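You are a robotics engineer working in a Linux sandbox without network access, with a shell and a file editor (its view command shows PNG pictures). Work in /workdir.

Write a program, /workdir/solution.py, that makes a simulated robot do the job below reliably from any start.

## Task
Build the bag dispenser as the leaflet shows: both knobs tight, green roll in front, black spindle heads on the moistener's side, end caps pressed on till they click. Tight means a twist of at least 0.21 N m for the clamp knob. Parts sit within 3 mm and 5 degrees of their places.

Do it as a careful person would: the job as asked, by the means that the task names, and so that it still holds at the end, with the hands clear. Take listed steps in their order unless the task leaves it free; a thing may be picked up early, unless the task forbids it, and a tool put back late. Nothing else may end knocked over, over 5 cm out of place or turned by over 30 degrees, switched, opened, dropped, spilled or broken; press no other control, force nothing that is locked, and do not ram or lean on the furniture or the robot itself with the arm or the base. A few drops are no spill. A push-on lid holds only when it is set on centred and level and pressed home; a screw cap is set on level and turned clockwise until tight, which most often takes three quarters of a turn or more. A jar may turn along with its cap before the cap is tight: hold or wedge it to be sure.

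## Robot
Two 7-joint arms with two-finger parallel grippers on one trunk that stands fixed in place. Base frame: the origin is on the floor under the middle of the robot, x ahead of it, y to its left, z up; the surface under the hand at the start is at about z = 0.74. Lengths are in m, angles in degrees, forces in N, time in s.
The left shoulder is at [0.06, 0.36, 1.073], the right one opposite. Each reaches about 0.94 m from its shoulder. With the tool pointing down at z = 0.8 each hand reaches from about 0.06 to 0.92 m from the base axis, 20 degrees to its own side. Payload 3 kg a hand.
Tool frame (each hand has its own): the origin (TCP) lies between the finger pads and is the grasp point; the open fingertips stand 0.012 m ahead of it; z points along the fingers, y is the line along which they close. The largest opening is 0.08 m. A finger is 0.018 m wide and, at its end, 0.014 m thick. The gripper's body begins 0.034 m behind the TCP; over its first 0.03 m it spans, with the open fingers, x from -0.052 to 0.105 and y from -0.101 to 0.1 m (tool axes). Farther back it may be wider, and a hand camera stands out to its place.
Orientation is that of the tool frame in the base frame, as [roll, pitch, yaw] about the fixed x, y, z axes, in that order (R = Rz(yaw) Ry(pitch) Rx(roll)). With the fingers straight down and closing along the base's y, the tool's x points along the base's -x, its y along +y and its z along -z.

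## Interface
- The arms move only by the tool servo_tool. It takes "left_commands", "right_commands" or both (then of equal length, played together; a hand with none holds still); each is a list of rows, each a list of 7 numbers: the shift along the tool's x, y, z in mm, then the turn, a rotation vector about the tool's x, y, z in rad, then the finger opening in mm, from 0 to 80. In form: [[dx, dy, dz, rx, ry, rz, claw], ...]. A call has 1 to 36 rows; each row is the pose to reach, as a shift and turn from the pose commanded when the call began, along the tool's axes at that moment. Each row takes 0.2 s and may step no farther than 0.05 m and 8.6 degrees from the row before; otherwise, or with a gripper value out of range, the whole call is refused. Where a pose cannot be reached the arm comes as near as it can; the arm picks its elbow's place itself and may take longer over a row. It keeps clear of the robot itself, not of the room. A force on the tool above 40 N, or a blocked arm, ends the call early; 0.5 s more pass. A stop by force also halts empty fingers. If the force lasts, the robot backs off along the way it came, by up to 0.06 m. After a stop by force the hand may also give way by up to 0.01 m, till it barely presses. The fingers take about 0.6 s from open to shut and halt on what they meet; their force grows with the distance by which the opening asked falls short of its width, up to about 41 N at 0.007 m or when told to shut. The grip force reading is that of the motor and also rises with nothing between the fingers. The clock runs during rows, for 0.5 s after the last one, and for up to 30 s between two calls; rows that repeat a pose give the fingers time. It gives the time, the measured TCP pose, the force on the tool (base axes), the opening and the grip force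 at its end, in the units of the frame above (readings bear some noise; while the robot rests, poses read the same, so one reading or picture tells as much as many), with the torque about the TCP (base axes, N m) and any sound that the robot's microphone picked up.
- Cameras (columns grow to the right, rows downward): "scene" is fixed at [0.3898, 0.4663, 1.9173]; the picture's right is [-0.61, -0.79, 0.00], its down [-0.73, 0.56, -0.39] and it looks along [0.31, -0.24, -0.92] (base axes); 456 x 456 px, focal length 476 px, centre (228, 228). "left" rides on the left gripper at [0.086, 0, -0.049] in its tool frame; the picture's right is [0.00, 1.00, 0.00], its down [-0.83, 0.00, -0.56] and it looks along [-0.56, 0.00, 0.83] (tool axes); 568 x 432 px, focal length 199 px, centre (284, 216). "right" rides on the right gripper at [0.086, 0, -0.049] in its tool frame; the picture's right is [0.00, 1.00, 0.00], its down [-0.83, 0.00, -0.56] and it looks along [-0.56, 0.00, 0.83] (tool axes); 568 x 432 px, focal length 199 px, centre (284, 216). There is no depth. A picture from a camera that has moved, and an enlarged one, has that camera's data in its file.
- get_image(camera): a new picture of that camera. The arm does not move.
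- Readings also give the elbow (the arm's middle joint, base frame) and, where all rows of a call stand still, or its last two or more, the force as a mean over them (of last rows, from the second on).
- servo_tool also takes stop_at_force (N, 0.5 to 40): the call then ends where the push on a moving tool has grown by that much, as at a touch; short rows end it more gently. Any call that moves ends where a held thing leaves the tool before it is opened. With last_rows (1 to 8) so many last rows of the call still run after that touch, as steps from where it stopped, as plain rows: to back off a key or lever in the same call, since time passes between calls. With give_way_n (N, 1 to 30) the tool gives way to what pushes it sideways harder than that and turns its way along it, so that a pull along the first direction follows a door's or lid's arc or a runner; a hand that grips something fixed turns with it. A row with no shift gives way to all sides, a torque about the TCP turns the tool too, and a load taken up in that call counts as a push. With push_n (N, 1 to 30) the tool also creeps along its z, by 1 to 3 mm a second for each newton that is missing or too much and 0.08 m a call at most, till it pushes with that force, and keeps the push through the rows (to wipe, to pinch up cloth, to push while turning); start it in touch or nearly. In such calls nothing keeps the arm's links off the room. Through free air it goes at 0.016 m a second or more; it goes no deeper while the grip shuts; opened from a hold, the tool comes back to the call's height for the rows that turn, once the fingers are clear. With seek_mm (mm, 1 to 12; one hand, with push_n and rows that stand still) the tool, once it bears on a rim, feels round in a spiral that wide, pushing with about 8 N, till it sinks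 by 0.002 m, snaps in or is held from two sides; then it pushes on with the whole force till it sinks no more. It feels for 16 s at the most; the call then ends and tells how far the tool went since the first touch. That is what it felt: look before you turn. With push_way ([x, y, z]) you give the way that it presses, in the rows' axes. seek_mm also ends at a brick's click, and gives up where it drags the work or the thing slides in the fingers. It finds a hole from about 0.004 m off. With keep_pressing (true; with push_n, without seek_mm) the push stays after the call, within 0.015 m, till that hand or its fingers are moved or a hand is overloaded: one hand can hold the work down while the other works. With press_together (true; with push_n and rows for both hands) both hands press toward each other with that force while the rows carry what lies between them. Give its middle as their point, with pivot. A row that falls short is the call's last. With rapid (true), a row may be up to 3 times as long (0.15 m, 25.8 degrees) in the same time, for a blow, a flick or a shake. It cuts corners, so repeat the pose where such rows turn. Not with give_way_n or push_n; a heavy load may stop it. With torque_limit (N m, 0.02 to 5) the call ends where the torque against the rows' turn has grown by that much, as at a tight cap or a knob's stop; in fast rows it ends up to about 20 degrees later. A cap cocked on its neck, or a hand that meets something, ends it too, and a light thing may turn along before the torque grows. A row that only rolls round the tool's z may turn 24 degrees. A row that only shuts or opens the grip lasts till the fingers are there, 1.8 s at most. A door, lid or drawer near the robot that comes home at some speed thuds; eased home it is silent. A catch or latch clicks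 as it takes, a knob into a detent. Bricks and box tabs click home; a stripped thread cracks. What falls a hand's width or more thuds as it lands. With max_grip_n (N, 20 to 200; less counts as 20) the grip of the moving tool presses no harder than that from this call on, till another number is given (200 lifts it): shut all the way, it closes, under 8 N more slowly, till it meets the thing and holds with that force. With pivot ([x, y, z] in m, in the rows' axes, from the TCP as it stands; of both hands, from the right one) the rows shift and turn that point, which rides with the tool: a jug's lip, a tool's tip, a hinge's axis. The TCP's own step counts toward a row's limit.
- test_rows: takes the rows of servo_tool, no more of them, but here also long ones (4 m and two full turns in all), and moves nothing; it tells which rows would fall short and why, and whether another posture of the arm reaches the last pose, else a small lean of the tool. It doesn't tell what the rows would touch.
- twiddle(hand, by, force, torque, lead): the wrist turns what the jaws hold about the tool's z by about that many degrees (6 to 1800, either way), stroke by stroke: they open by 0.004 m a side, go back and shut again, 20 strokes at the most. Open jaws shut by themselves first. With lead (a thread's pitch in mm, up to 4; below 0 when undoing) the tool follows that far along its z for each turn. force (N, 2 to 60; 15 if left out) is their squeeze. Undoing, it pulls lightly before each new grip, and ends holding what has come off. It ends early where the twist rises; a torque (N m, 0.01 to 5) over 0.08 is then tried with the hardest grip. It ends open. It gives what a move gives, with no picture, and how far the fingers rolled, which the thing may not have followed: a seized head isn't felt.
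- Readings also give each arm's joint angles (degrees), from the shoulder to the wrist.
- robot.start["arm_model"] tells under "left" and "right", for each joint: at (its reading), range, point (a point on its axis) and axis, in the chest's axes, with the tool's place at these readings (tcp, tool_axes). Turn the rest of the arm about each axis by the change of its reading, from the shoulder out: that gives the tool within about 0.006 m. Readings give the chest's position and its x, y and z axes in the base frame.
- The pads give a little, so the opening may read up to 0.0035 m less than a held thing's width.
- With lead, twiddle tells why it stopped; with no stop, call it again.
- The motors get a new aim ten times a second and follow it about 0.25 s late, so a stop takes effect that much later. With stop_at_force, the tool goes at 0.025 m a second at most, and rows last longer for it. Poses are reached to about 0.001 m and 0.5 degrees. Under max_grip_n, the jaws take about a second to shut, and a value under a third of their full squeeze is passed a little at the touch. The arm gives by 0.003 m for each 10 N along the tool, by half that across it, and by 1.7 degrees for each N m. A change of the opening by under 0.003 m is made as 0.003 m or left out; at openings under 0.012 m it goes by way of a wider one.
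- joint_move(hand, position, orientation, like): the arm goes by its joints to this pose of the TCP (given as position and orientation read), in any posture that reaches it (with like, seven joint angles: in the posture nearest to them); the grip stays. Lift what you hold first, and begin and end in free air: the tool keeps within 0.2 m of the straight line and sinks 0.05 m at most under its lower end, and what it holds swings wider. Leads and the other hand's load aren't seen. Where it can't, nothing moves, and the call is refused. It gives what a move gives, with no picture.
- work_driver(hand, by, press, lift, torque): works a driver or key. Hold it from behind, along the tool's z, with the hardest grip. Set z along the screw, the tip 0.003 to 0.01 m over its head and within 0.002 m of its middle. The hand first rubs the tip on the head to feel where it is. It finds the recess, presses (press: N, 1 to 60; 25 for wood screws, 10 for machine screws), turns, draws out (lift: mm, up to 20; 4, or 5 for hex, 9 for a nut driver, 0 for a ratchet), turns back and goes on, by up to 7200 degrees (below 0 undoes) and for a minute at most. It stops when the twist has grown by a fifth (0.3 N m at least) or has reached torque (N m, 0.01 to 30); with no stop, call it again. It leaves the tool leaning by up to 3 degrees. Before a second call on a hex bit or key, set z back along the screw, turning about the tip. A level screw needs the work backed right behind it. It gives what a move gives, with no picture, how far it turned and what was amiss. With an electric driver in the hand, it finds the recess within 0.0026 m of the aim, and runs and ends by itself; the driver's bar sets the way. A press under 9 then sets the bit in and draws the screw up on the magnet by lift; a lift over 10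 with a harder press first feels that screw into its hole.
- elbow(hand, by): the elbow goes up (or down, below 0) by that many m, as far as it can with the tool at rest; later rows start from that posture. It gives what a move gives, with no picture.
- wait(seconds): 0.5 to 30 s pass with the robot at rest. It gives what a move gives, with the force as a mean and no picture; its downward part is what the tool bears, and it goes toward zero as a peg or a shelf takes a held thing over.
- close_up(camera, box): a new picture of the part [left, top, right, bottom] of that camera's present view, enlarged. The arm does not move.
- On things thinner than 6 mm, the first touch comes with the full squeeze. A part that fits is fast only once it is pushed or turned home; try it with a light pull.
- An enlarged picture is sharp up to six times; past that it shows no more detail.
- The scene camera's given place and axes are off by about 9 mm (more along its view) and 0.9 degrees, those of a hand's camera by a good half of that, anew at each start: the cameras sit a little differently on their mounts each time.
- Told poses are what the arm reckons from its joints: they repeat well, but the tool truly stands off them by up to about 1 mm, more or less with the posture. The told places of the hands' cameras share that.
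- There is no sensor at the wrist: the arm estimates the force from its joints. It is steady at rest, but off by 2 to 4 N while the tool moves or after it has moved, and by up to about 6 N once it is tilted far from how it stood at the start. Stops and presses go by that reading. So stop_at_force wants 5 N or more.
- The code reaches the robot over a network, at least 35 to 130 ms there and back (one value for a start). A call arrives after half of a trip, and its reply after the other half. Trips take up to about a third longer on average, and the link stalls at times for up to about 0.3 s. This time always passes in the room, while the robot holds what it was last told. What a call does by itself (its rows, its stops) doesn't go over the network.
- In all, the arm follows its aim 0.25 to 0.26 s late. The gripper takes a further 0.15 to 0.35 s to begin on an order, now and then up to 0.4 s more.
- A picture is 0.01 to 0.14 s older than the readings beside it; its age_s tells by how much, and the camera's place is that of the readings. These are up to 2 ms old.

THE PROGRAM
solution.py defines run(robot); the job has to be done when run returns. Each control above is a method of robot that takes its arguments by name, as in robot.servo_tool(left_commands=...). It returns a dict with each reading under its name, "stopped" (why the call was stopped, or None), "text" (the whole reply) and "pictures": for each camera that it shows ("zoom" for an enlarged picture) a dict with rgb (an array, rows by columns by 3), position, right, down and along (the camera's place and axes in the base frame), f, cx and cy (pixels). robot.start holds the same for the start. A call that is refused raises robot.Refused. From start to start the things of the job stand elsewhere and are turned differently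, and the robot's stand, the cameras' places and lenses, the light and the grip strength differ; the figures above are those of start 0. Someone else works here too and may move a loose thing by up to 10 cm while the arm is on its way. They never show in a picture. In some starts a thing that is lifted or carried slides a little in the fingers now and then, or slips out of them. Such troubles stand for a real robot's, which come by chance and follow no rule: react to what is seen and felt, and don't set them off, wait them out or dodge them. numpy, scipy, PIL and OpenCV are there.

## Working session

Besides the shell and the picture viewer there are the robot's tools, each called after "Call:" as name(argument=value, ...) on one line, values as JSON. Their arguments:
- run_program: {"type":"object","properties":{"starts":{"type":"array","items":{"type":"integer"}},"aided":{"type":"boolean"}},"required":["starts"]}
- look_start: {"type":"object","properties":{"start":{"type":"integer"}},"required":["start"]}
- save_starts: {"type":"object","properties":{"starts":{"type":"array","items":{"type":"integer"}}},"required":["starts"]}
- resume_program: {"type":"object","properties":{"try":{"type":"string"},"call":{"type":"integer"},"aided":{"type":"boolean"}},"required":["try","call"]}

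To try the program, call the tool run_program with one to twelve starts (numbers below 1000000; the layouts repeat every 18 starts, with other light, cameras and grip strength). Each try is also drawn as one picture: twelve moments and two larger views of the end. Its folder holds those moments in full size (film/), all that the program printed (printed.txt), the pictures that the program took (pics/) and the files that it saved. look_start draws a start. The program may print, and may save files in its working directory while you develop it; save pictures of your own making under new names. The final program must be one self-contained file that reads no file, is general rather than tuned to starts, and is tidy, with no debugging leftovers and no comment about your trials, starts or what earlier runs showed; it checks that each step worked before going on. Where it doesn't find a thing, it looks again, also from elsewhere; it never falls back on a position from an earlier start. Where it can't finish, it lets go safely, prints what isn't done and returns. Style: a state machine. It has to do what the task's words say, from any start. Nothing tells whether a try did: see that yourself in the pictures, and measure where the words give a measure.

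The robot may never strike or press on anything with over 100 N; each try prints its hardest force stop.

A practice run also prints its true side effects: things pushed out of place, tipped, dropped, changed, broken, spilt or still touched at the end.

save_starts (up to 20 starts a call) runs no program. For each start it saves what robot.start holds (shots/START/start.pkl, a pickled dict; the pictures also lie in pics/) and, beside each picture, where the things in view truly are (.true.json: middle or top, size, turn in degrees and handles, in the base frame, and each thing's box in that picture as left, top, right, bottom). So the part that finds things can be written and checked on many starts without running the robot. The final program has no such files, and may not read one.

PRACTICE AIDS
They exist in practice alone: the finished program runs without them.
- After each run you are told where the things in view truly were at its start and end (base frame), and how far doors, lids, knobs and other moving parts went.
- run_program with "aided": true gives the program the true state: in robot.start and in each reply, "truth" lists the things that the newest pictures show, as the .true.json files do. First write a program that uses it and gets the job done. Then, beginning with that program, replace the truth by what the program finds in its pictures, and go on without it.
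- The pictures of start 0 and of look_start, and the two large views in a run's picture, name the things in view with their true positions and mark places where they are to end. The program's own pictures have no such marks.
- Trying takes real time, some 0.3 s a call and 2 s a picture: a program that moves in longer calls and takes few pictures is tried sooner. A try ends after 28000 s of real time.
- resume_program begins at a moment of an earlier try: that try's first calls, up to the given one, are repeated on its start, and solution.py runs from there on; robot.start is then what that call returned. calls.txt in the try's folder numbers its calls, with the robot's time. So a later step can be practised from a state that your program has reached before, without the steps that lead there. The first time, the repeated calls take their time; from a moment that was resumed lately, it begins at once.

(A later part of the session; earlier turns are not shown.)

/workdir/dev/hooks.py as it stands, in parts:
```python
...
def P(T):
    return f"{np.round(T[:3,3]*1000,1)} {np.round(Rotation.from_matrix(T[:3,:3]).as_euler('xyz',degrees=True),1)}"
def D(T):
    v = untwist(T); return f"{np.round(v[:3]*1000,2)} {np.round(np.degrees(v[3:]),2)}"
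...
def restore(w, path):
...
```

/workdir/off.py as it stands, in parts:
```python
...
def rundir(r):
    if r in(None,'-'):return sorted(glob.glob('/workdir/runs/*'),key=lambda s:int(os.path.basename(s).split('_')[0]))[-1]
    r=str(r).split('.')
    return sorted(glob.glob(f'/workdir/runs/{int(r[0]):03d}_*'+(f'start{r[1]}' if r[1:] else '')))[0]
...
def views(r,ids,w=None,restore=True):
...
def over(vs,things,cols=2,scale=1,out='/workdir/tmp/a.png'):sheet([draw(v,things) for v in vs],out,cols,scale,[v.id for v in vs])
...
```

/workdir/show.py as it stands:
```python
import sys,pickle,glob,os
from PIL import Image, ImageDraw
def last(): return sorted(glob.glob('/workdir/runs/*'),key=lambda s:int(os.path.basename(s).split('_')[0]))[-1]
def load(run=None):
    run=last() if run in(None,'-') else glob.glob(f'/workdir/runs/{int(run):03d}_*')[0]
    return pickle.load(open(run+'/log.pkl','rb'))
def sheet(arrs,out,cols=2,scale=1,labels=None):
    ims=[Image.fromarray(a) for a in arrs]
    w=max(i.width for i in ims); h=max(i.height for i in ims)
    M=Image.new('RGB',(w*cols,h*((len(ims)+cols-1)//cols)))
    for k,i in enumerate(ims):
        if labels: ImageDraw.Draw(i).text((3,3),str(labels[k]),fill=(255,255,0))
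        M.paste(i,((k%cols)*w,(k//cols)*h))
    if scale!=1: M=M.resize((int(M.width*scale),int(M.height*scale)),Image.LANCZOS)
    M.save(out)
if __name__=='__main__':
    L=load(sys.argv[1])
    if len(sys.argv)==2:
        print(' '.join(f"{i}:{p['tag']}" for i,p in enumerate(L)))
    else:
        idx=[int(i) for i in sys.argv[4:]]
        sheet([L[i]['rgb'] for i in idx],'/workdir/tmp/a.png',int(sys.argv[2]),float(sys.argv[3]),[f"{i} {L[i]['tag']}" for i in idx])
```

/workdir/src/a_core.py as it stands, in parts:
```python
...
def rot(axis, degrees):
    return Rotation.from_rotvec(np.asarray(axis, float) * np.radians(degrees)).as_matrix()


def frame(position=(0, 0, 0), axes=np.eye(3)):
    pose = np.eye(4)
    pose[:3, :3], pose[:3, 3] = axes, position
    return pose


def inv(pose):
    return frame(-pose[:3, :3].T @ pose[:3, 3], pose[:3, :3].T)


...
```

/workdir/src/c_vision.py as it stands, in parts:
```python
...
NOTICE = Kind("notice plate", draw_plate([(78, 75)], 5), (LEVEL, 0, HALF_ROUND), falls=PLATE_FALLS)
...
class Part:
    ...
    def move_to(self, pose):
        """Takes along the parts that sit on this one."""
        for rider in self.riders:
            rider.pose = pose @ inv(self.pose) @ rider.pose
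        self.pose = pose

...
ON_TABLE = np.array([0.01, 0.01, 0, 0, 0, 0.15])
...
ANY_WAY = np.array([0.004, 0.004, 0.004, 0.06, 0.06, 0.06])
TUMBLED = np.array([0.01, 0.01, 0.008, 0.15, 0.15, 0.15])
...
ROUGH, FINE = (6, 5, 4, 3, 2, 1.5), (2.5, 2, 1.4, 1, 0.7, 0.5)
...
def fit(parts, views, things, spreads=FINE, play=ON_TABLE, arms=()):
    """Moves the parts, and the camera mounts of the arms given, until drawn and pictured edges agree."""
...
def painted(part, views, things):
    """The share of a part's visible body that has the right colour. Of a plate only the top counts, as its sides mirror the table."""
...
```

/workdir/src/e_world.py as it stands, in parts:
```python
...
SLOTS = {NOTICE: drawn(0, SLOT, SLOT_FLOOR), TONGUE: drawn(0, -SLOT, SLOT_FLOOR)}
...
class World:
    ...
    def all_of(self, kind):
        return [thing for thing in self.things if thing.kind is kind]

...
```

```bash
cd /workdir && cat runs/045_start90/printed.txt | head -40; grep -n "STATE\|TROUBLE" runs/045_start90/log.txt | tail -60 | cut -c1-150
```

```text
While trying to screw both knobs tight: the knob is not where it was thought to be.
While trying to screw both knobs tight: the knob is not where it was thought to be.
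While trying to screw both knobs tight: the knob is not where it was thought to be.
While trying to screw both knobs tight: the knob is not where it was thought to be.
While trying to hang the rolls on their spindles: a spindle does not go through.
While trying to hang the rolls on their spindles: a spindle does not go through.
While trying to hang the rolls on their spindles: a spindle does not go through.
While trying to set the notice plate and the tongue bar in their notches: the notice plate has slipped in the fingers.
While trying to find all the parts: not found: notice plate.
While trying to find all the parts: not found: notice plate.
While trying to find all the parts: not found: plate block, notice plate.
While trying to find all the parts: not found: notice plate.
While trying to set the notice plate and the tongue bar in their notches: the notice plate is not where it was thought to be.
While trying to find all the parts: not found: notice plate.
While trying to find all the parts: not found: plate block, notice plate.
While trying to find all the parts: not found: plate block, notice plate.
While trying to find all the parts: not found: notice plate.
Not done: set the notice plate and the tongue bar in their notches; put the moistener in its ring; check the finished dispenser.
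253:[362 728s v112] STATE KNOBS
309:[554 1319s v164] STATE ROLLS
331:[648 1434s v189] TROUBLE ROLLS a spindle does not go through
333:[648 1434s v189] STATE RECOVER
341:[670 1470s v193] STATE SURVEY
363:[687 1507s v201] STATE BASE
365:[687 1507s v201] STATE CHEEKS
367:[687 1507s v201] STATE KNOBS
369:[687 1507s v201] STATE ROLLS
391:[786 1633s v226] TROUBLE ROLLS a spindle does not go through
393:[786 1633s v226] STATE RECOVER
401:[808 1668s v230] STATE SURVEY
423:[825 1705s v238] STATE BASE
425:[825 1705s v238] STATE CHEEKS
427:[825 1705s v238] STATE KNOBS
429:[825 1705s v238] STATE ROLLS
450:[918 1829s v261] TROUBLE ROLLS a spindle does not go through
452:[918 1829s v261] STATE RECOVER
460:[940 1866s v265] STATE SURVEY
482:[957 1903s v273] STATE BASE
484:[957 1903s v273] STATE CHEEKS
486:[957 1903s v273] STATE KNOBS
488:[957 1903s v273] STATE ROLLS
516:[1073 2068s v299] STATE CAPS
585:[1210 2274s v337] STATE PLATES
594:[1225 2304s v341] TROUBLE PLATES the notice plate has slipped in the fingers
596:[1225 2304s v341] STATE RECOVER
598:[1226 2311s v341] STATE SURVEY
624:[1255 2391s v355] TROUBLE SURVEY not found: notice plate
626:[1255 2391s v355] STATE RECOVER
628:[1257 2405s v355] STATE SURVEY
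652:[1280 2467s v366] TROUBLE SURVEY not found: notice plate
654:[1280 2467s v366] STATE RECOVER
656:[1281 2480s v366] STATE SURVEY
680:[1298 2518s v374] TROUBLE SURVEY not found: plate block, notice plate
682:[1298 2518s v374] STATE RECOVER
684:[1299 2542s v374] STATE SURVEY
710:[1329 2628s v388] TROUBLE SURVEY not found: notice plate
712:[1329 2628s v388] STATE RECOVER
714:[1330 2635s v388] STATE SURVEY
740:[1353 2698s v399] STATE BASE
742:[1353 2698s v399] STATE CHEEKS
744:[1353 2698s v399] STATE KNOBS
746:[1353 2698s v399] STATE ROLLS
748:[1353 2698s v399] STATE CAPS
752:[1360 2709s v403] STATE PLATES
759:[1367 2736s v404] TROUBLE PLATES the notice plate is not where it was thought to be
761:[1367 2736s v404] STATE RECOVER
763:[1370 2745s v404] STATE SURVEY
789:[1407 2850s v421] TROUBLE SURVEY not found: notice plate
791:[1407 2850s v421] STATE RECOVER
793:[1408 2863s v421] STATE SURVEY
815:[1431 2927s v432] TROUBLE SURVEY not found: plate block, notice plate
817:[1431 2927s v432] STATE RECOVER
819:[1432 2943s v432] STATE SURVEY
841:[1455 3006s v443] TROUBLE SURVEY not found: plate block, notice plate
843:[1455 3006s v443] STATE RECOVER
845:[1458 3028s v443] STATE SURVEY
867:[1481 3086s v454] TROUBLE SURVEY not found: notice plate
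869:[1481 3086s v454] STATE GIVE_UP
```

```bash
cd /workdir && awk 'NR>=585 && NR<=765' runs/045_start90/log.txt | grep -v "SNAP\|mount \|stock [^pnt]" | sed 's/  */ /g' | cut -c1-200; cat off.py vw.py t11.py
```

```text
[1210 2274s v337] STATE PLATES
[1212 2280s v338] measure left plate block 0.88 [-0.04 -0.53 0. ] [ 0. 0. -0.3]
[1212 2280s v338] slide -145.0 38 [917.1 504.4 778. ] [180. 38. 167.6]
[1216 2290s v339] measure left plate block 0.86 [ 1.05 -0.2 0. ] [0. 0. 0.15]
[1216 2290s v339] take notice plate left [816.1 525.6 813. ] [180. 0. 77.7] [725.9 92.9 870.1] [179.8 -0.1 86.1]
[1218 2295s v340] trials notice plate [0. 0. 0. 0.8 0.9 0. 0. 0. 0. ]
[1218 2295s v340] measure left notice plate 0.9 [0.17 1.75 0. ] [ 0. 0. -0.3]
[1225 2304s v341] measure left notice plate held 0.79 [-0.18 -0.06 -0. ] [ 0. -0.3 -0.03]
[1225 2304s v341] SLIP notice plate stopped in row 7 (left hand): the held thing left the tool; the commanded pose is now the measured one 0.0 [805.7 472.7 849. ] [ 0. -0.1 -101.3]
[1225 2304s v341] TROUBLE PLATES the notice plate has slipped in the fingers
[1225 2304s v341] STATE RECOVER
[1226 2311s v341] STATE SURVEY
[1243 2348s v349] trials plate block [0.31 0.18]
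[1249 2377s v352] trials notice plate [0.08 0.08 0.09 0.08]
[1249 2377s v352] examine notice plate 0.09 [763.5 535.5 789.6] [67.1 0.3 77.3]
[1255 2391s v355] trials notice plate [0.01 0.02 0.01 0.01]
[1255 2391s v355] examine notice plate 0.02 [1042.6 -285. 792.3] [10.3 -3. 90.2]
[1255 2391s v355] trials notice plate [0. 0. 0. 0.]
[1255 2391s v355] examine notice plate 0.0 [1113.3 -188. 833.9] [75.1 0.8 -6.8]
[1255 2391s v355] stock plate block [787.5 532.5 750. ] [787.5 532.5 740. ] [ 0. 0. -101.3] 0.31
[1255 2391s v355] stock tongue bar [760. 537.9 771. ] [760. 537.9 748. ] [ 0. 0. -101.3] 0.01
[1255 2391s v355] TROUBLE SURVEY not found: notice plate
[1255 2391s v355] STATE RECOVER
[1257 2405s v355] STATE SURVEY
[1274 2441s v363] trials plate block [0.44 0.26]
[1274 2441s v363] trials notice plate [0. 0. 0. 0.]
[1274 2441s v363] examine notice plate 0.0 [1115.3 447.4 738.9] [-0.1 -0.2 90.7]
[1280 2467s v366] trials notice plate [0.1 0.07 0.06 0.12]
[1280 2467s v366] examine notice plate 0.12 [774. 533. 772.6] [ -51.3 -0. -102.6]
[1280 2467s v366] stock plate block [786.1 532.3 750. ] [786.1 532.3 740. ] [ 0. 0. -102.7] 0.44
[1280 2467s v366] stock tongue bar [758.7 538.5 771. ] [758.7 538.5 748. ] [ 0. 0. -102.7] 0.01
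[1280 2467s v366] TROUBLE SURVEY not found: notice plate
[1280 2467s v366] STATE RECOVER
[1281 2480s v366] STATE SURVEY
[1298 2518s v374] trials plate block [0.28 0.22]
[1298 2518s v374] trials notice plate [0. 0. 0. 0.]
[1298 2518s v374] examine notice plate 0.0 [1075.3 -235.1 785.7] [125.3 3. 178.5]
[1298 2518s v374] trials notice plate [0. 0. 0. 0.]
[1298 2518s v374] examine notice plate 0.0 [1118. 186.4 831.3] [ 70.9 -1.3 -174. ]
[1298 2518s v374] stock plate block [786.1 532.3 750. ] [786.1 532.3 740. ] [ 0. 0. -102.7] 0.28
[1298 2518s v374] stock tongue bar [758.7 538.5 771. ] [758.7 538.5 748. ] [ 0. 0. -102.7] 0.0
[1298 2518s v374] TROUBLE SURVEY not found: plate block, notice plate
[1298 2518s v374] STATE RECOVER
[1299 2542s v374] STATE SURVEY
[1316 2579s v382] trials plate block [0.4 0.25]
[1316 2579s v382] trials notice plate [0. 0. 0. 0.]
[1316 2579s v382] examine notice plate 0.0 [1117.6 -230.2 762.3] [107.2 -0.8 179.8]
[1322 2606s v385] trials notice plate [0.09 0.08 0.37 0.08]
[1322 2606s v385] examine notice plate 0.37 [789.7 527.8 758.4] [30.6 0.1 77.5]
[1329 2628s v388] trials notice plate [0.1 0.05 0.1 0.09]
[1329 2628s v388] examine notice plate 0.1 [765.3 543.3 789.1] [66.6 0. 77.5]
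[1329 2628s v388] stock plate block [785.8 532.7 750. ] [785.8 532.7 740. ] [ 0. 0. -102.6] 0.4
[1329 2628s v388] stock tongue bar [758.5 538.9 771. ] [758.5 538.9 748. ] [ 0. 0. -102.6] 0.01
[1329 2628s v388] TROUBLE SURVEY not found: notice plate
[1329 2628s v388] STATE RECOVER
[1330 2635s v388] STATE SURVEY
[1347 2671s v396] trials plate block [0.44 0.3 ]
[1347 2671s v396] trials notice plate [0. 0. 0. 0.]
[1347 2671s v396] examine notice plate 0.0 [1118.2 426.7 739.1] [-1.5 0.6 87.6]
[1353 2698s v399] trials notice plate [0.12 0.08 0.36 0.13]
[1353 2698s v399] examine notice plate 0.36 [785.9 528.6 760.9] [34.2 0.1 77.5]
[1353 2698s v399] stock plate block [785.8 532.6 750. ] [785.8 532.6 740. ] [ 0. 0. -102.6] 0.44
[1353 2698s v399] stock tongue bar [758.5 538.7 771. ] [758.5 538.7 748. ] [ 0. 0. -102.6] 0.01
[1353 2698s v399] stock notice plate [806.5 524.1 791.9] [785.9 528.6 760.9] [34.2 0.1 77.5] 0.36
[1353 2698s v399] STATE BASE
[1353 2698s v399] STATE CHEEKS
[1353 2698s v399] STATE KNOBS
[1353 2698s v399] STATE ROLLS
[1353 2698s v399] STATE CAPS
[1357 2706s v401] sight base 0.69 [ 0.17 1.48 -0.08] [0.3 0.02 0.28] red roll 0.79 [0.13 1.22 0.46] [-0. 0.46 0.21]
[1360 2709s v403] sight base 0.64 [ 0. -0.49 -0.09] [ 0.16 -0.04 -0.08] green roll 0.78 [-0.35 -0.38 0.28] [ 0. 0.07 -0.09]
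[1360 2709s v403] STATE PLATES
[1360 2709s v403] drag notice plate [806.5 524.1 815.9] [180. 0. 150.] [ 0.03 -0.23 -0. ]
[1362 2722s v403] left servo_tool {'stop_at_force': 7} [808.6 524.4 806.6] [-179.7 0.3 149.8] F [-0.7 -0.8 -0.8] M [0.16 0.15 0.09] w 0.0 38.6 | stopped in row 30 (left hand): the force on the tool ch
[1363 2730s v403] left servo_tool {'push_n': 9, 'push_way': [0.0052359638314195805, 0.005235892058123138, 0.9999725846827563]} [832. 350.4 787.4] [179.4 0.8 150. ] F [-0.7 3.8 9.8] M [ 0.29 0.01 -0.01
[1364 2733s v403] left servo_tool {'push_n': 9, 'push_way': [0.0052359638314195805, 0.005235892058123138, 0.9999725846827563]} [839.1 294.8 787.5] [179.5 0.9 150.2] F [-0.8 5.9 9.1] M [ 0.25 -0.09 0.1
[1365 2735s v403] missed [ 0.17 -3.78 6.87] [0.7 0.6 0.4] chest axes: [[1.0, 0.0, 0.0], [0.0, 1.0, 0.0], [0.0, 0.0, 1.0]]
[1367 2736s v404] measure left notice plate 0.14 [0. 0. 0.] [0. 0. 0.]
[1367 2736s v404] TROUBLE PLATES the notice plate is not where it was thought to be
[1367 2736s v404] STATE RECOVER
[1370 2745s v404] STATE SURVEY
[1387 2781s v412] trials plate block [0.02 0.31]
[1393 2808s v415] trials notice plate [0.12 0.09 0.15 0.13]
# offline helpers: exec the sources, load logged views
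import glob,os,sys,pickle,json,types
exec(''.join(open(f).read() for f in sorted(glob.glob('/workdir/src/*.py'))))
exec(open('/workdir/dev/hooks.py').read())
from show import sheet
TOP=[c for c in list(globals().values()) if isinstance(c,type) and issubclass(c,World)][-1]
def rundir(r):
    if r in(None,'-'):return sorted(glob.glob('/workdir/runs/*'),key=lambda s:int(os.path.basename(s).split('_')[0]))[-1]
    r=str(r).split('.')
    return sorted(glob.glob(f'/workdir/runs/{int(r[0]):03d}_*'+(f'start{r[1]}' if r[1:] else '')))[0]
def fake(start=0):
    rb=types.SimpleNamespace(start=pickle.load(open(f'/workdir/shots/{start}/start.pkl','rb')));return TOP(rb)
def views(r,ids,w=None,restore=True):
    w=w or fake();out=[]
    for i in ids:
        d=pickle.load(open(f'{rundir(r)}/v/{i:03d}.pkl','rb'));a=getattr(w,d['name']);a.pose=d['tool'];a.opening=d['opening']
        if restore:
            a.mount=d['mount'];a.table_tone=d['tone'];w.things=[Part(KINDS[n],p) for n,p,h in d['things']]
            for t,(n,p,h) in zip(w.things,d['things']):t.holder=h and getattr(w,h)
        v=View(a,dict(rgb=d['rgb'],f=d['f'],cx=d['c'][0]+.5,cy=d['c'][1]+.5));v.id=i;out.append(v)
    return w,out
def draw(v,things,r=10):
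    im=v.rgb.copy()
    for t in things:
        p=apply(t.pose,t.shape.seen_from(apply(inv(t.pose),v.camera[:3,3]))[0]);px,_,ok=v.shows(p,things)
        for u in px[ok]:cv2.circle(im,(int(u[0]*16),int(u[1]*16)),r,(255,0,255),-1,cv2.LINE_AA,4)
    return im
def over(vs,things,cols=2,scale=1,out='/workdir/tmp/a.png'):sheet([draw(v,things) for v in vs],out,cols,scale,[v.id for v in vs])
def truth(s):
    T={}
    for c in ['scene','left','right']:
        for t in json.load(open(f'/workdir/shots/{s%18}/pics/000_{c}.true.json'))['things']:T[(t['name'],tuple(t['centre']))]=t
    return list(T.values())
if __name__=='__main__':
    # off.py RUN cols scale [raw] ids..  : logged views with the model as it stood when each was taken
    raw='raw' in sys.argv;ids=[int(a) for a in sys.argv[4:] if a!='raw'];ims=[]
    for i in ids:
        w,(v,)=views(sys.argv[1],[i]);ims.append(v.rgb if raw else draw(v,w.things))
    sheet(ims,'/workdir/tmp/a.png',int(sys.argv[2]),float(sys.argv[3]),ids)
COL=dict(table=(90,60,40),grey=(220,220,220),black=(60,60,160),wood=(200,170,90),green=(0,200,0),blue=(0,200,255),red=(255,0,0),orange=(255,140,0))
def maskim(v):
    im=np.zeros_like(v.rgb)
    for k,c in COL.items():im[v.masks[k]]=c
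    im[~v.past_hand]//=3
    return im
def true_world(s):
    w=fake(s%18);w.top=TableTop(.552,-.5,.65)
    for t in truth(s):
        n,c,y=t['name'],t['centre'],t['yaw'];F=flat(c[0],c[1],y)
        k={'dispenser base':(BASE,drawn(0,0,0)),'dispenser cheek':(CHEEK,drawn(-28.5,0,0)),'clamp knob':(KNOB,drawn(0,0,0)),'roll spindle':(SPINDLE,drawn(0,-63,26,90) if np.cos(np.radians(y))>0 else drawn(0,63,26,-90)),
           'red produce roll':(RED_ROLL,drawn(0,0,25.8,90)),'green produce roll':(GREEN_ROLL,drawn(0,0,25.8,90)),'finger moistener':(MOISTENER,drawn(0,0,0)),'end cap':(CAP,drawn(0,0,11.2,90)),
           'spindle rest':(REST,drawn(0,0,0)),'tongue bar':(FULL_BLOCK,drawn(0,28,0))}.get(n)
        if k:w.things.append(Part(k[0],F@k[1]))
    w.things.append(Part(LEAFLET,flat(.96,-.05,0)@LEAFLET.rests[0][0]))
    w.base=w.all_of(BASE)[0]
    if w.all_of(FULL_BLOCK):
        n=len(w.things);w.unpack(Part(REST,np.eye(4)),w.all_of(FULL_BLOCK)[0]);w.things=w.things[:-3]
    return w
# vw.py RUN.START cols scale ids : each logged view raw-with-overlay and its colour masks
from off import *
ims=[]
for i in map(int,sys.argv[4:]):
    w,(v,)=views(sys.argv[1],[i]); ims+=[draw(v,w.things),maskim(v)]
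sheet(ims,'/workdir/tmp/a.png',int(sys.argv[2]),float(sys.argv[3]),[i for i in sys.argv[4:] for _ in (0,1)])
# offline: retake_stock after drops; examine uses the logged close views nearest to the guess
from off import *
import off, time, re
for run in sys.argv[1:]:
    L=open(rundir(run)+'/log.txt').read(); t0=int(re.search(r'v(\d+)\] TOUR',L).group(1)); n=len(glob.glob(rundir(run)+'/v/*'))
    w,vs=views(run,range(t0,n)); snaps=sorted(glob.glob(rundir(run)+'/s/*'),key=lambda s:int(os.path.basename(s)[:-4]))
    restore(w,snaps[0]); tour,close=vs[:8],vs[8:]
    def look_round(part):
        good=[v for v in close if v.project(part.middle[None])[2][0] and np.linalg.norm(v.camera[:3,3]-part.middle)<.3]
        good.sort(key=lambda v:-v.focal/np.linalg.norm(v.camera[:3,3]-part.middle)); print('      guess',part.kind.name,round(part.support,2),P(part.pose),[v.id for v in good[:3]]); return good[:3] or tour
    w.look_round=look_round
    for k in (NOTICE,TONGUE):
        if 'dropped '+k.name in L: w.all_of(k)[0].doubted=True
    old=list(w.things); t=time.time(); miss=w.retake_stock(tour)
    print(run,'missing',[k.name for k in miss],round(time.time()-t))
    for x in w.things:
        if x not in old: print('  new',x.kind.name,np.round(x.middle,3),P(x.pose)[-22:],round(x.support,2))
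```

```bash
cd /workdir && python3 off.py 45.90 3 0.9 339 340 345 346 349 350 351 383 384
```

```text
(no output)
```

View /workdir/tmp/a.png

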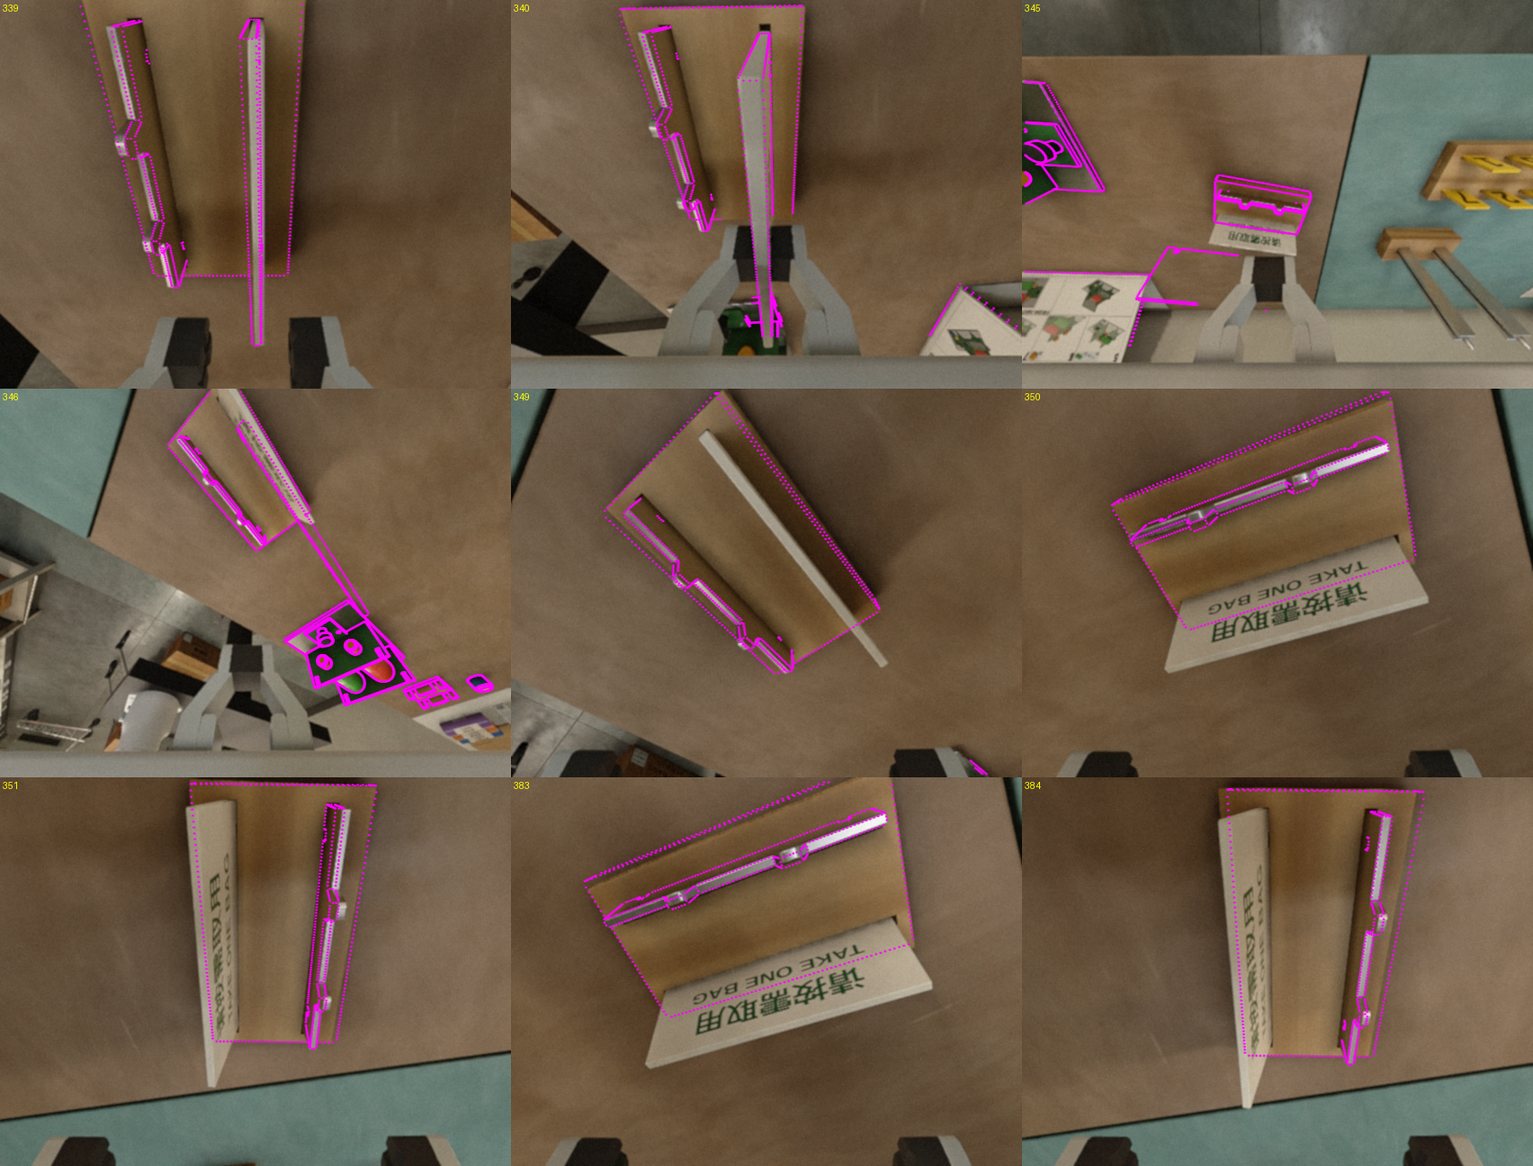

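```bash
cd /workdir && cat src/b_shape.py | sed -n 150,317p; cat > tmp/d5.py <<'E'
import sys; sys.path.insert(0,'/workdir')
from off import *
import off
w,vs=views('45.90',range(341,349))
restore(w,rundir('45.90')+'/s/1226.pkl')
blk=w.block; print(P(blk.pose),[r.kind.name for r in blk.riders])
n=w.all_of(NOTICE)[0]; w.things.remove(n)
others=[t for t in w.things if t is not blk and t not in blk.riders]
b0=blk.pose
fit([blk],vs,others,ROUGH,ON_TABLE); print('block',blk.support,D(inv(b0)@blk.pose),[r.support for r in blk.riders]); blk.move_to(b0)
for ang in (-8,-4,0,4,8):
  for play in (TUMBLED,ANY_WAY):
    g=Part(NOTICE,b0@SLOTS[NOTICE]@frame(axes=rot(X,ang)))
    fit([g],vs,w.things,ROUGH,play); print(ang,round(g.support,2),round(painted(g,vs,w.things+[g]),2),D(inv(b0@SLOTS[NOTICE])@g.pose))
over(vs[4:],w.things+[g],2,1.3)
E
python3 tmp/d5.py
```

```text
    def hides(self, points, eye, margin):
        """Which points are hidden from an eye by the solids, grown by a margin."""
        rays = eye - points
        rays[np.abs(rays) < 1e-9] = 1e-9
        hidden = self.bounds.cuts(points, rays, abs(margin))
        if hidden.any():
            hidden[hidden] = np.any([solid.cuts(points[hidden], rays[hidden], margin) for solid in self.solids], axis=0)
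        return hidden


def clearance(shape, pose, other, other_pose):
    """The distance between two shapes, up to FAR; below zero where they overlap."""
    least = FAR
    for a, b, change in ((shape, other, inv(other_pose) @ pose), (other, shape, inv(pose) @ other_pose)):
        points = apply(change, a.cloud)
        points = points[((points > b.bounds.low - FAR) & (points < b.bounds.high + FAR)).all(1)]
        if len(points):
            least = min(least, b.distance(points).min())
    return least


# ---------------------------------------------------------------- drawings

BASE_TOP, FOOT_TOP, WALL_TOP = 8.0, 5.0, 85.0
STUD, WALL, RING = 115.0, 62.5, (116.0, -61.5)
HOLE, NOTCH, NOTCH_FLOOR, LAP = (36.0, 48.0), 72.0, 65.0, 8.0
SLOT, SLOT_FLOOR = 28.0, 8.0
CRADLES = ((-75, 30, 26), (-75, -30, 26))


def draw_base():
    shape = Shape(3)
    shape.outline([(-141.2, -87.2), (141.2, -87.2), (141.2, 87.2), (-141.2, 87.2)], 2, 0, BASE_TOP - 0.2)
    shape.fill((-141, -87, 0), (141, 87, BASE_TOP - 0.2), "grey")
    shape.step = 1.5
    for side in (1, -1):
        shape.rod((side * STUD, 0, BASE_TOP), (side * STUD, 0, 28), 4, rims=(None, 0.4))
        for y in (24, -24):
            shape.rod((side * 83, y, BASE_TOP), (side * 83, y, 14), 3, rims=(None, None))
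    shape.rod((*RING, BASE_TOP), (*RING, 14), 24.5, "black", bore=20.6)
    shape.rim((*RING, 14), Z, 20.6, -1)
    return shape


def draw_cheek():
    shape = Shape(2)
    inner, outer = NOTCH - 3.1, NOTCH + 3.1
    half = [(83, 0), (83, WALL_TOP), (outer, WALL_TOP), (outer, NOTCH_FLOOR), (inner, NOTCH_FLOOR), (inner, WALL_TOP)]
    shape.outline(half + [(-y, z) for y, z in half[::-1]], 0, -2.5, 2.5)
    shape.fill((-2.5, -83, 0), (2.5, 83, NOTCH_FLOOR), "green")
    shape.fill((-2.5, -inner, 0), (2.5, inner, WALL_TOP), "green")
    shape.box((-13.5, -34, 0), (70.5, 34, FOOT_TOP), "green")
    for side in (1, -1):
        shape.fill((-2.5, side * outer, 0), (2.5, side * 83, WALL_TOP), "green")
        shape.rim((20.5, side * 24, FOOT_TOP), Z, 3.4, -1)
        for y in (HOLE[0], -HOLE[0]):
            shape.rim((side * 2.5, y, HOLE[1]), side * X, 6.7, -1)
    shape.rim((STUD - WALL, 0, FOOT_TOP), Z, 4.45, -1)
    return shape


def draw_knob():
    shape = Shape(1.5)
    shape.rod((0, 0, 17.8), (0, 0, 31), 14.7, "black", rims=(0, 0.4))
    shape.rod((0, 0, 0), (0, 0, 17.8), 8.9, "black", rims=(0, None))
    return shape


def draw_spindle():
    shape = Shape(2)
    shape.rod((-20, 0, 0), (0, 0, 0), 11.7, "black")
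    shape.rod((0, 0, 0), (140, 0, 0), 6, "grey", rims=(0, None))
    shape.step = 0.9
    shape.rim((140, 0, 0), X, 6)
    shape.rim((145.8, 0, 0), X, 2.5)
    shape.step = 2.5
    shape.fill((140, -2, -2), (145.5, 2, 2))
    return shape


def draw_roll(colour):
    shape = Shape(2.5)
    shape.rod((-56, 0, 0), (56, 0, 0), 25.8, colour, rims=(0.3, 0.3))
    for side in (1, -1):
        shape.rim((side * 56, 0, 0), side * X, 9.3, -1)
    return shape


def draw_cap():
    shape = Shape(1.2)
    shape.rod((-8, 0, 0), (10, 0, 0), 11.9, "orange", rims=(0, 0.3))
    shape.rod((-10, 0, 0), (-8, 0, 0), 9.9, "orange", rims=(0, None))
    shape.rim((10, 0, 0), X, 7.4, -1)
    return shape


def draw_plate(top, thickness):
    """A plate with two laps in its lower edge; top is the right half of its upper edge, from the end inward."""
    shape = Shape(2)
    inner, outer, height = WALL - 3.1, WALL + 3.1, top[0][1]
    half = [(inner, 0), (inner, LAP), (outer, LAP), (outer, 0), (78, 0)] + top
    shape.outline([(z, -x) for x, z in half] + [(z, x) for x, z in half[::-1]], 1, -thickness / 2, thickness / 2)
    shape.fill((-78, -thickness / 2, LAP), (78, thickness / 2, height), "plain")
    for low, high in ((-78, -outer), (-inner, inner), (outer, 78)):
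        shape.fill((low, -thickness / 2, 0), (high, thickness / 2, height), "plain")
    return shape


def draw_tongue():
    shape = draw_plate([(78, 32), (38.7, 32), (35, 46), (25, 46), (21.3, 32)], 4.6)
    for side in (1, -1):
        shape.fill((side * 25, -2.3, 0), (side * 35, 2.3, 46), "plain")
    return shape


def draw_moistener():
    shape = Shape(1.5)
    shape.rod((0, 0, 0), (0, 0, 27.5), 20, "blue", rims=(0.7, 0.7))
    shape.rod((0, 0, 27.5), (0, 0, 32.5), 15, "yellow", rims=(None, 0.4))
    return shape


def draw_rest(with_spindles):
    shape = Shape(3)
    shape.box((-55, -52, 0), (55, 52, 7), "wood")
    for x in (-55, 45):
        for low, high in ((-52, -37), (-23, 23), (37, 52)):
            shape.box((x, low, 7), (x + 10, high, 28), "wood")
    for x, y, z in CRADLES if with_spindles else ():
        shape.rod((x - 20, y, z), (x, y, z), 11.7, "black")
        shape.rod((x, y, z), (x + 140, y, z), 6, "grey")
    return shape


def draw_block(with_notice):
    shape = Shape(3)
    shape.outline([(-87.5, -50), (87.5, -50), (87.5, 50), (-87.5, 50)], 2, 0, 20)
    shape.fill((-87.5, -50, 0), (87.5, 50, SLOT_FLOOR), "wood")
    for low, high in ((-50, -SLOT - 3.5), (3.5 - SLOT, SLOT - 3.5), (SLOT + 3.5, 50)):
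        shape.fill((-87.5, low, 0), (87.5, high, 20), "wood")
    if with_notice:
        shape.box((-78, SLOT - 2.5, 20), (78, SLOT + 2.5, 83), "grey")
    return shape


def draw_leaflet():
    shape = Shape(8)
    shape.outline([(0, -210), (4, -210), (4, 210), (0, 210)], 2, 0, 310)
    shape.fill((0, -210, 30), (4, 210, 310))
    shape.fill((0, -210, 0), (4, 210, 30), "grey")
    return shape


@functools.cache
def draw_hand(opening, with_camera):
    """The gripper in the tool's frame, at a finger opening in whole millimetres."""
    shape = Shape()
    for side in (1, -1):
        for inner, outer, width, back, front in ((0, 15, 9, -8, 12), (4, 19, 10, -15, -8), (6, 27, 10.5, -40, -15)):
            shape.fill((-width, side * (opening / 2 + inner), back), (width, side * (opening / 2 + outer), front))
    shape.fill((-17, -101, -50), (17, 101, -34))
    shape.fill((-23, -101, -110), (23, 101, -50))
    if with_camera:
        shape.fill((-52, -15, -82), (-23, 15, -45))
        shape.fill((23, -10, -105), (80, 10, -72))
        shape.fill((74, -22, -85), (106, 22, -46))
        shape.rod((0, 0, -110), (0, 0, -230), 48)
    return shape
[788.7 531.6 740. ] [   0.     0.  -102.3] ['tongue bar']
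block 0.3082878364341846 [-0.62 -1.38  0.  ] [0.   0.   0.99] [np.float64(0.3082878364341846)]
-8 0.61 1.0 [ 1.39  0.99 -0.13] [-8.32  0.27 -0.06]
-8 0.61 1.0 [ 1.31  0.99 -0.11] [-8.32  0.24 -0.08]
-4 0.59 1.0 [0.99 1.34 1.14] [-6.63 -0.02 -0.13]
-4 0.59 1.0 [0.95 1.37 1.13] [-6.57 -0.03 -0.14]
0 0.4 0.95 [ 1.51  2.87 -3.77] [1.24 0.33 0.32]
0 0.4 0.95 [ 1.46  2.75 -3.66] [1.15 0.28 0.29]
4 0.4 0.95 [ 2.17  2.24 -3.75] [ 0.89  0.32 -0.02]
4 0.26 0.71 [0.26 0.49 1.33] [ 3.55 -1.22 -0.02]
8 0.25 0.76 [ 1.1   3.67 -9.55] [ 5.89 -1.33 -0.66]
8 0.21 0.74 [ 0.76  3.84 -2.66] [ 6.56 -1.2  -1.56]
```

```bash
cd /workdir && python3 vw.py 45.90 4 0.67 345 346 347 348 350 338
```

```text
(no output)
```

View /workdir/tmp/a.png

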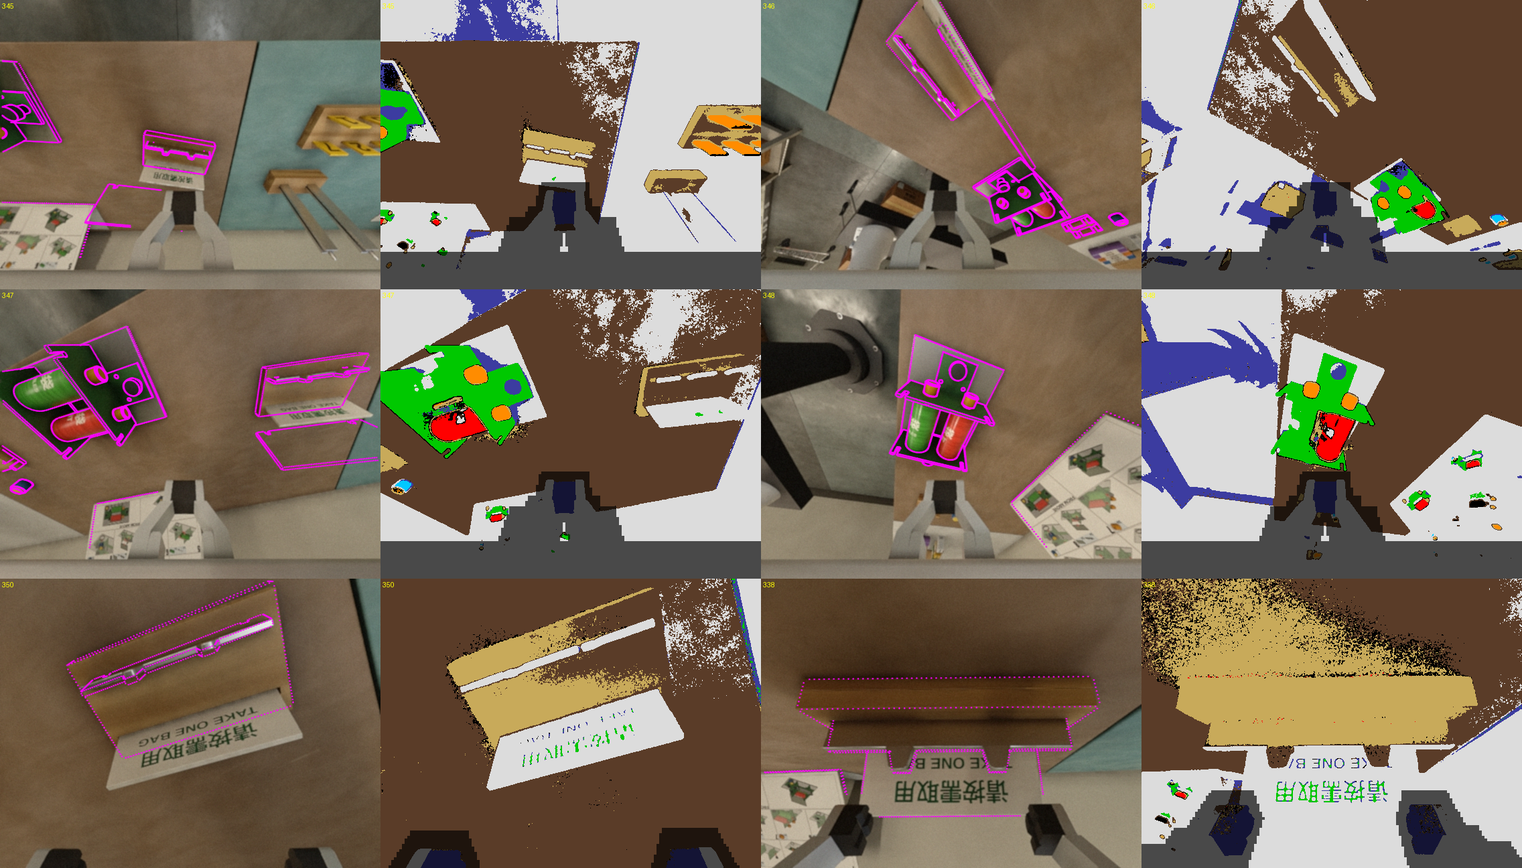

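```bash
cd /workdir && cat runs/045_start92/printed.txt | head -20; grep -n "STATE PLATES\|TROUBLE\|STATE INSP" runs/045_start92/log.txt | cut -c1-130
```

```text
While trying to set the notice plate and the tongue bar in their notches: the notice plate does not go into its place.
While trying to set the notice plate and the tongue bar in their notches: the notice plate does not go into its place.
While trying to set the notice plate and the tongue bar in their notches: the notice plate does not go into its place.
While trying to set the notice plate and the tongue bar in their notches: the notice plate does not go into its place.
While trying to set the notice plate and the tongue bar in their notches: the notice plate does not go into its place.
While trying to check the finished dispenser: the green roll is not where it was thought to be.
While trying to check the finished dispenser: the end cap is not where it was thought to be.
The dispenser is built.
227:[602 1242s v160] STATE PLATES
254:[664 1362s v176] TROUBLE PLATES the notice plate does not go into its place
296:[698 1434s v190] STATE PLATES
319:[753 1514s v204] TROUBLE PLATES the notice plate does not go into its place
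361:[787 1588s v218] STATE PLATES
385:[847 1676s v234] TROUBLE PLATES the notice plate does not go into its place
427:[881 1753s v248] STATE PLATES
450:[936 1833s v262] TROUBLE PLATES the notice plate does not go into its place
492:[970 1908s v276] STATE PLATES
515:[1025 1993s v290] TROUBLE PLATES the notice plate does not go into its place
557:[1059 2065s v304] STATE PLATES
601:[1156 2212s v334] STATE INSPECT
610:[1162 2232s v336] TROUBLE INSPECT the green roll is not where it was thought to be
647:[1185 2290s v347] STATE PLATES
651:[1185 2290s v347] STATE INSPECT
662:[1192 2317s v349] TROUBLE INSPECT the end cap is not where it was thought to be
701:[1215 2378s v360] STATE PLATES
705:[1215 2378s v360] STATE INSPECT
```

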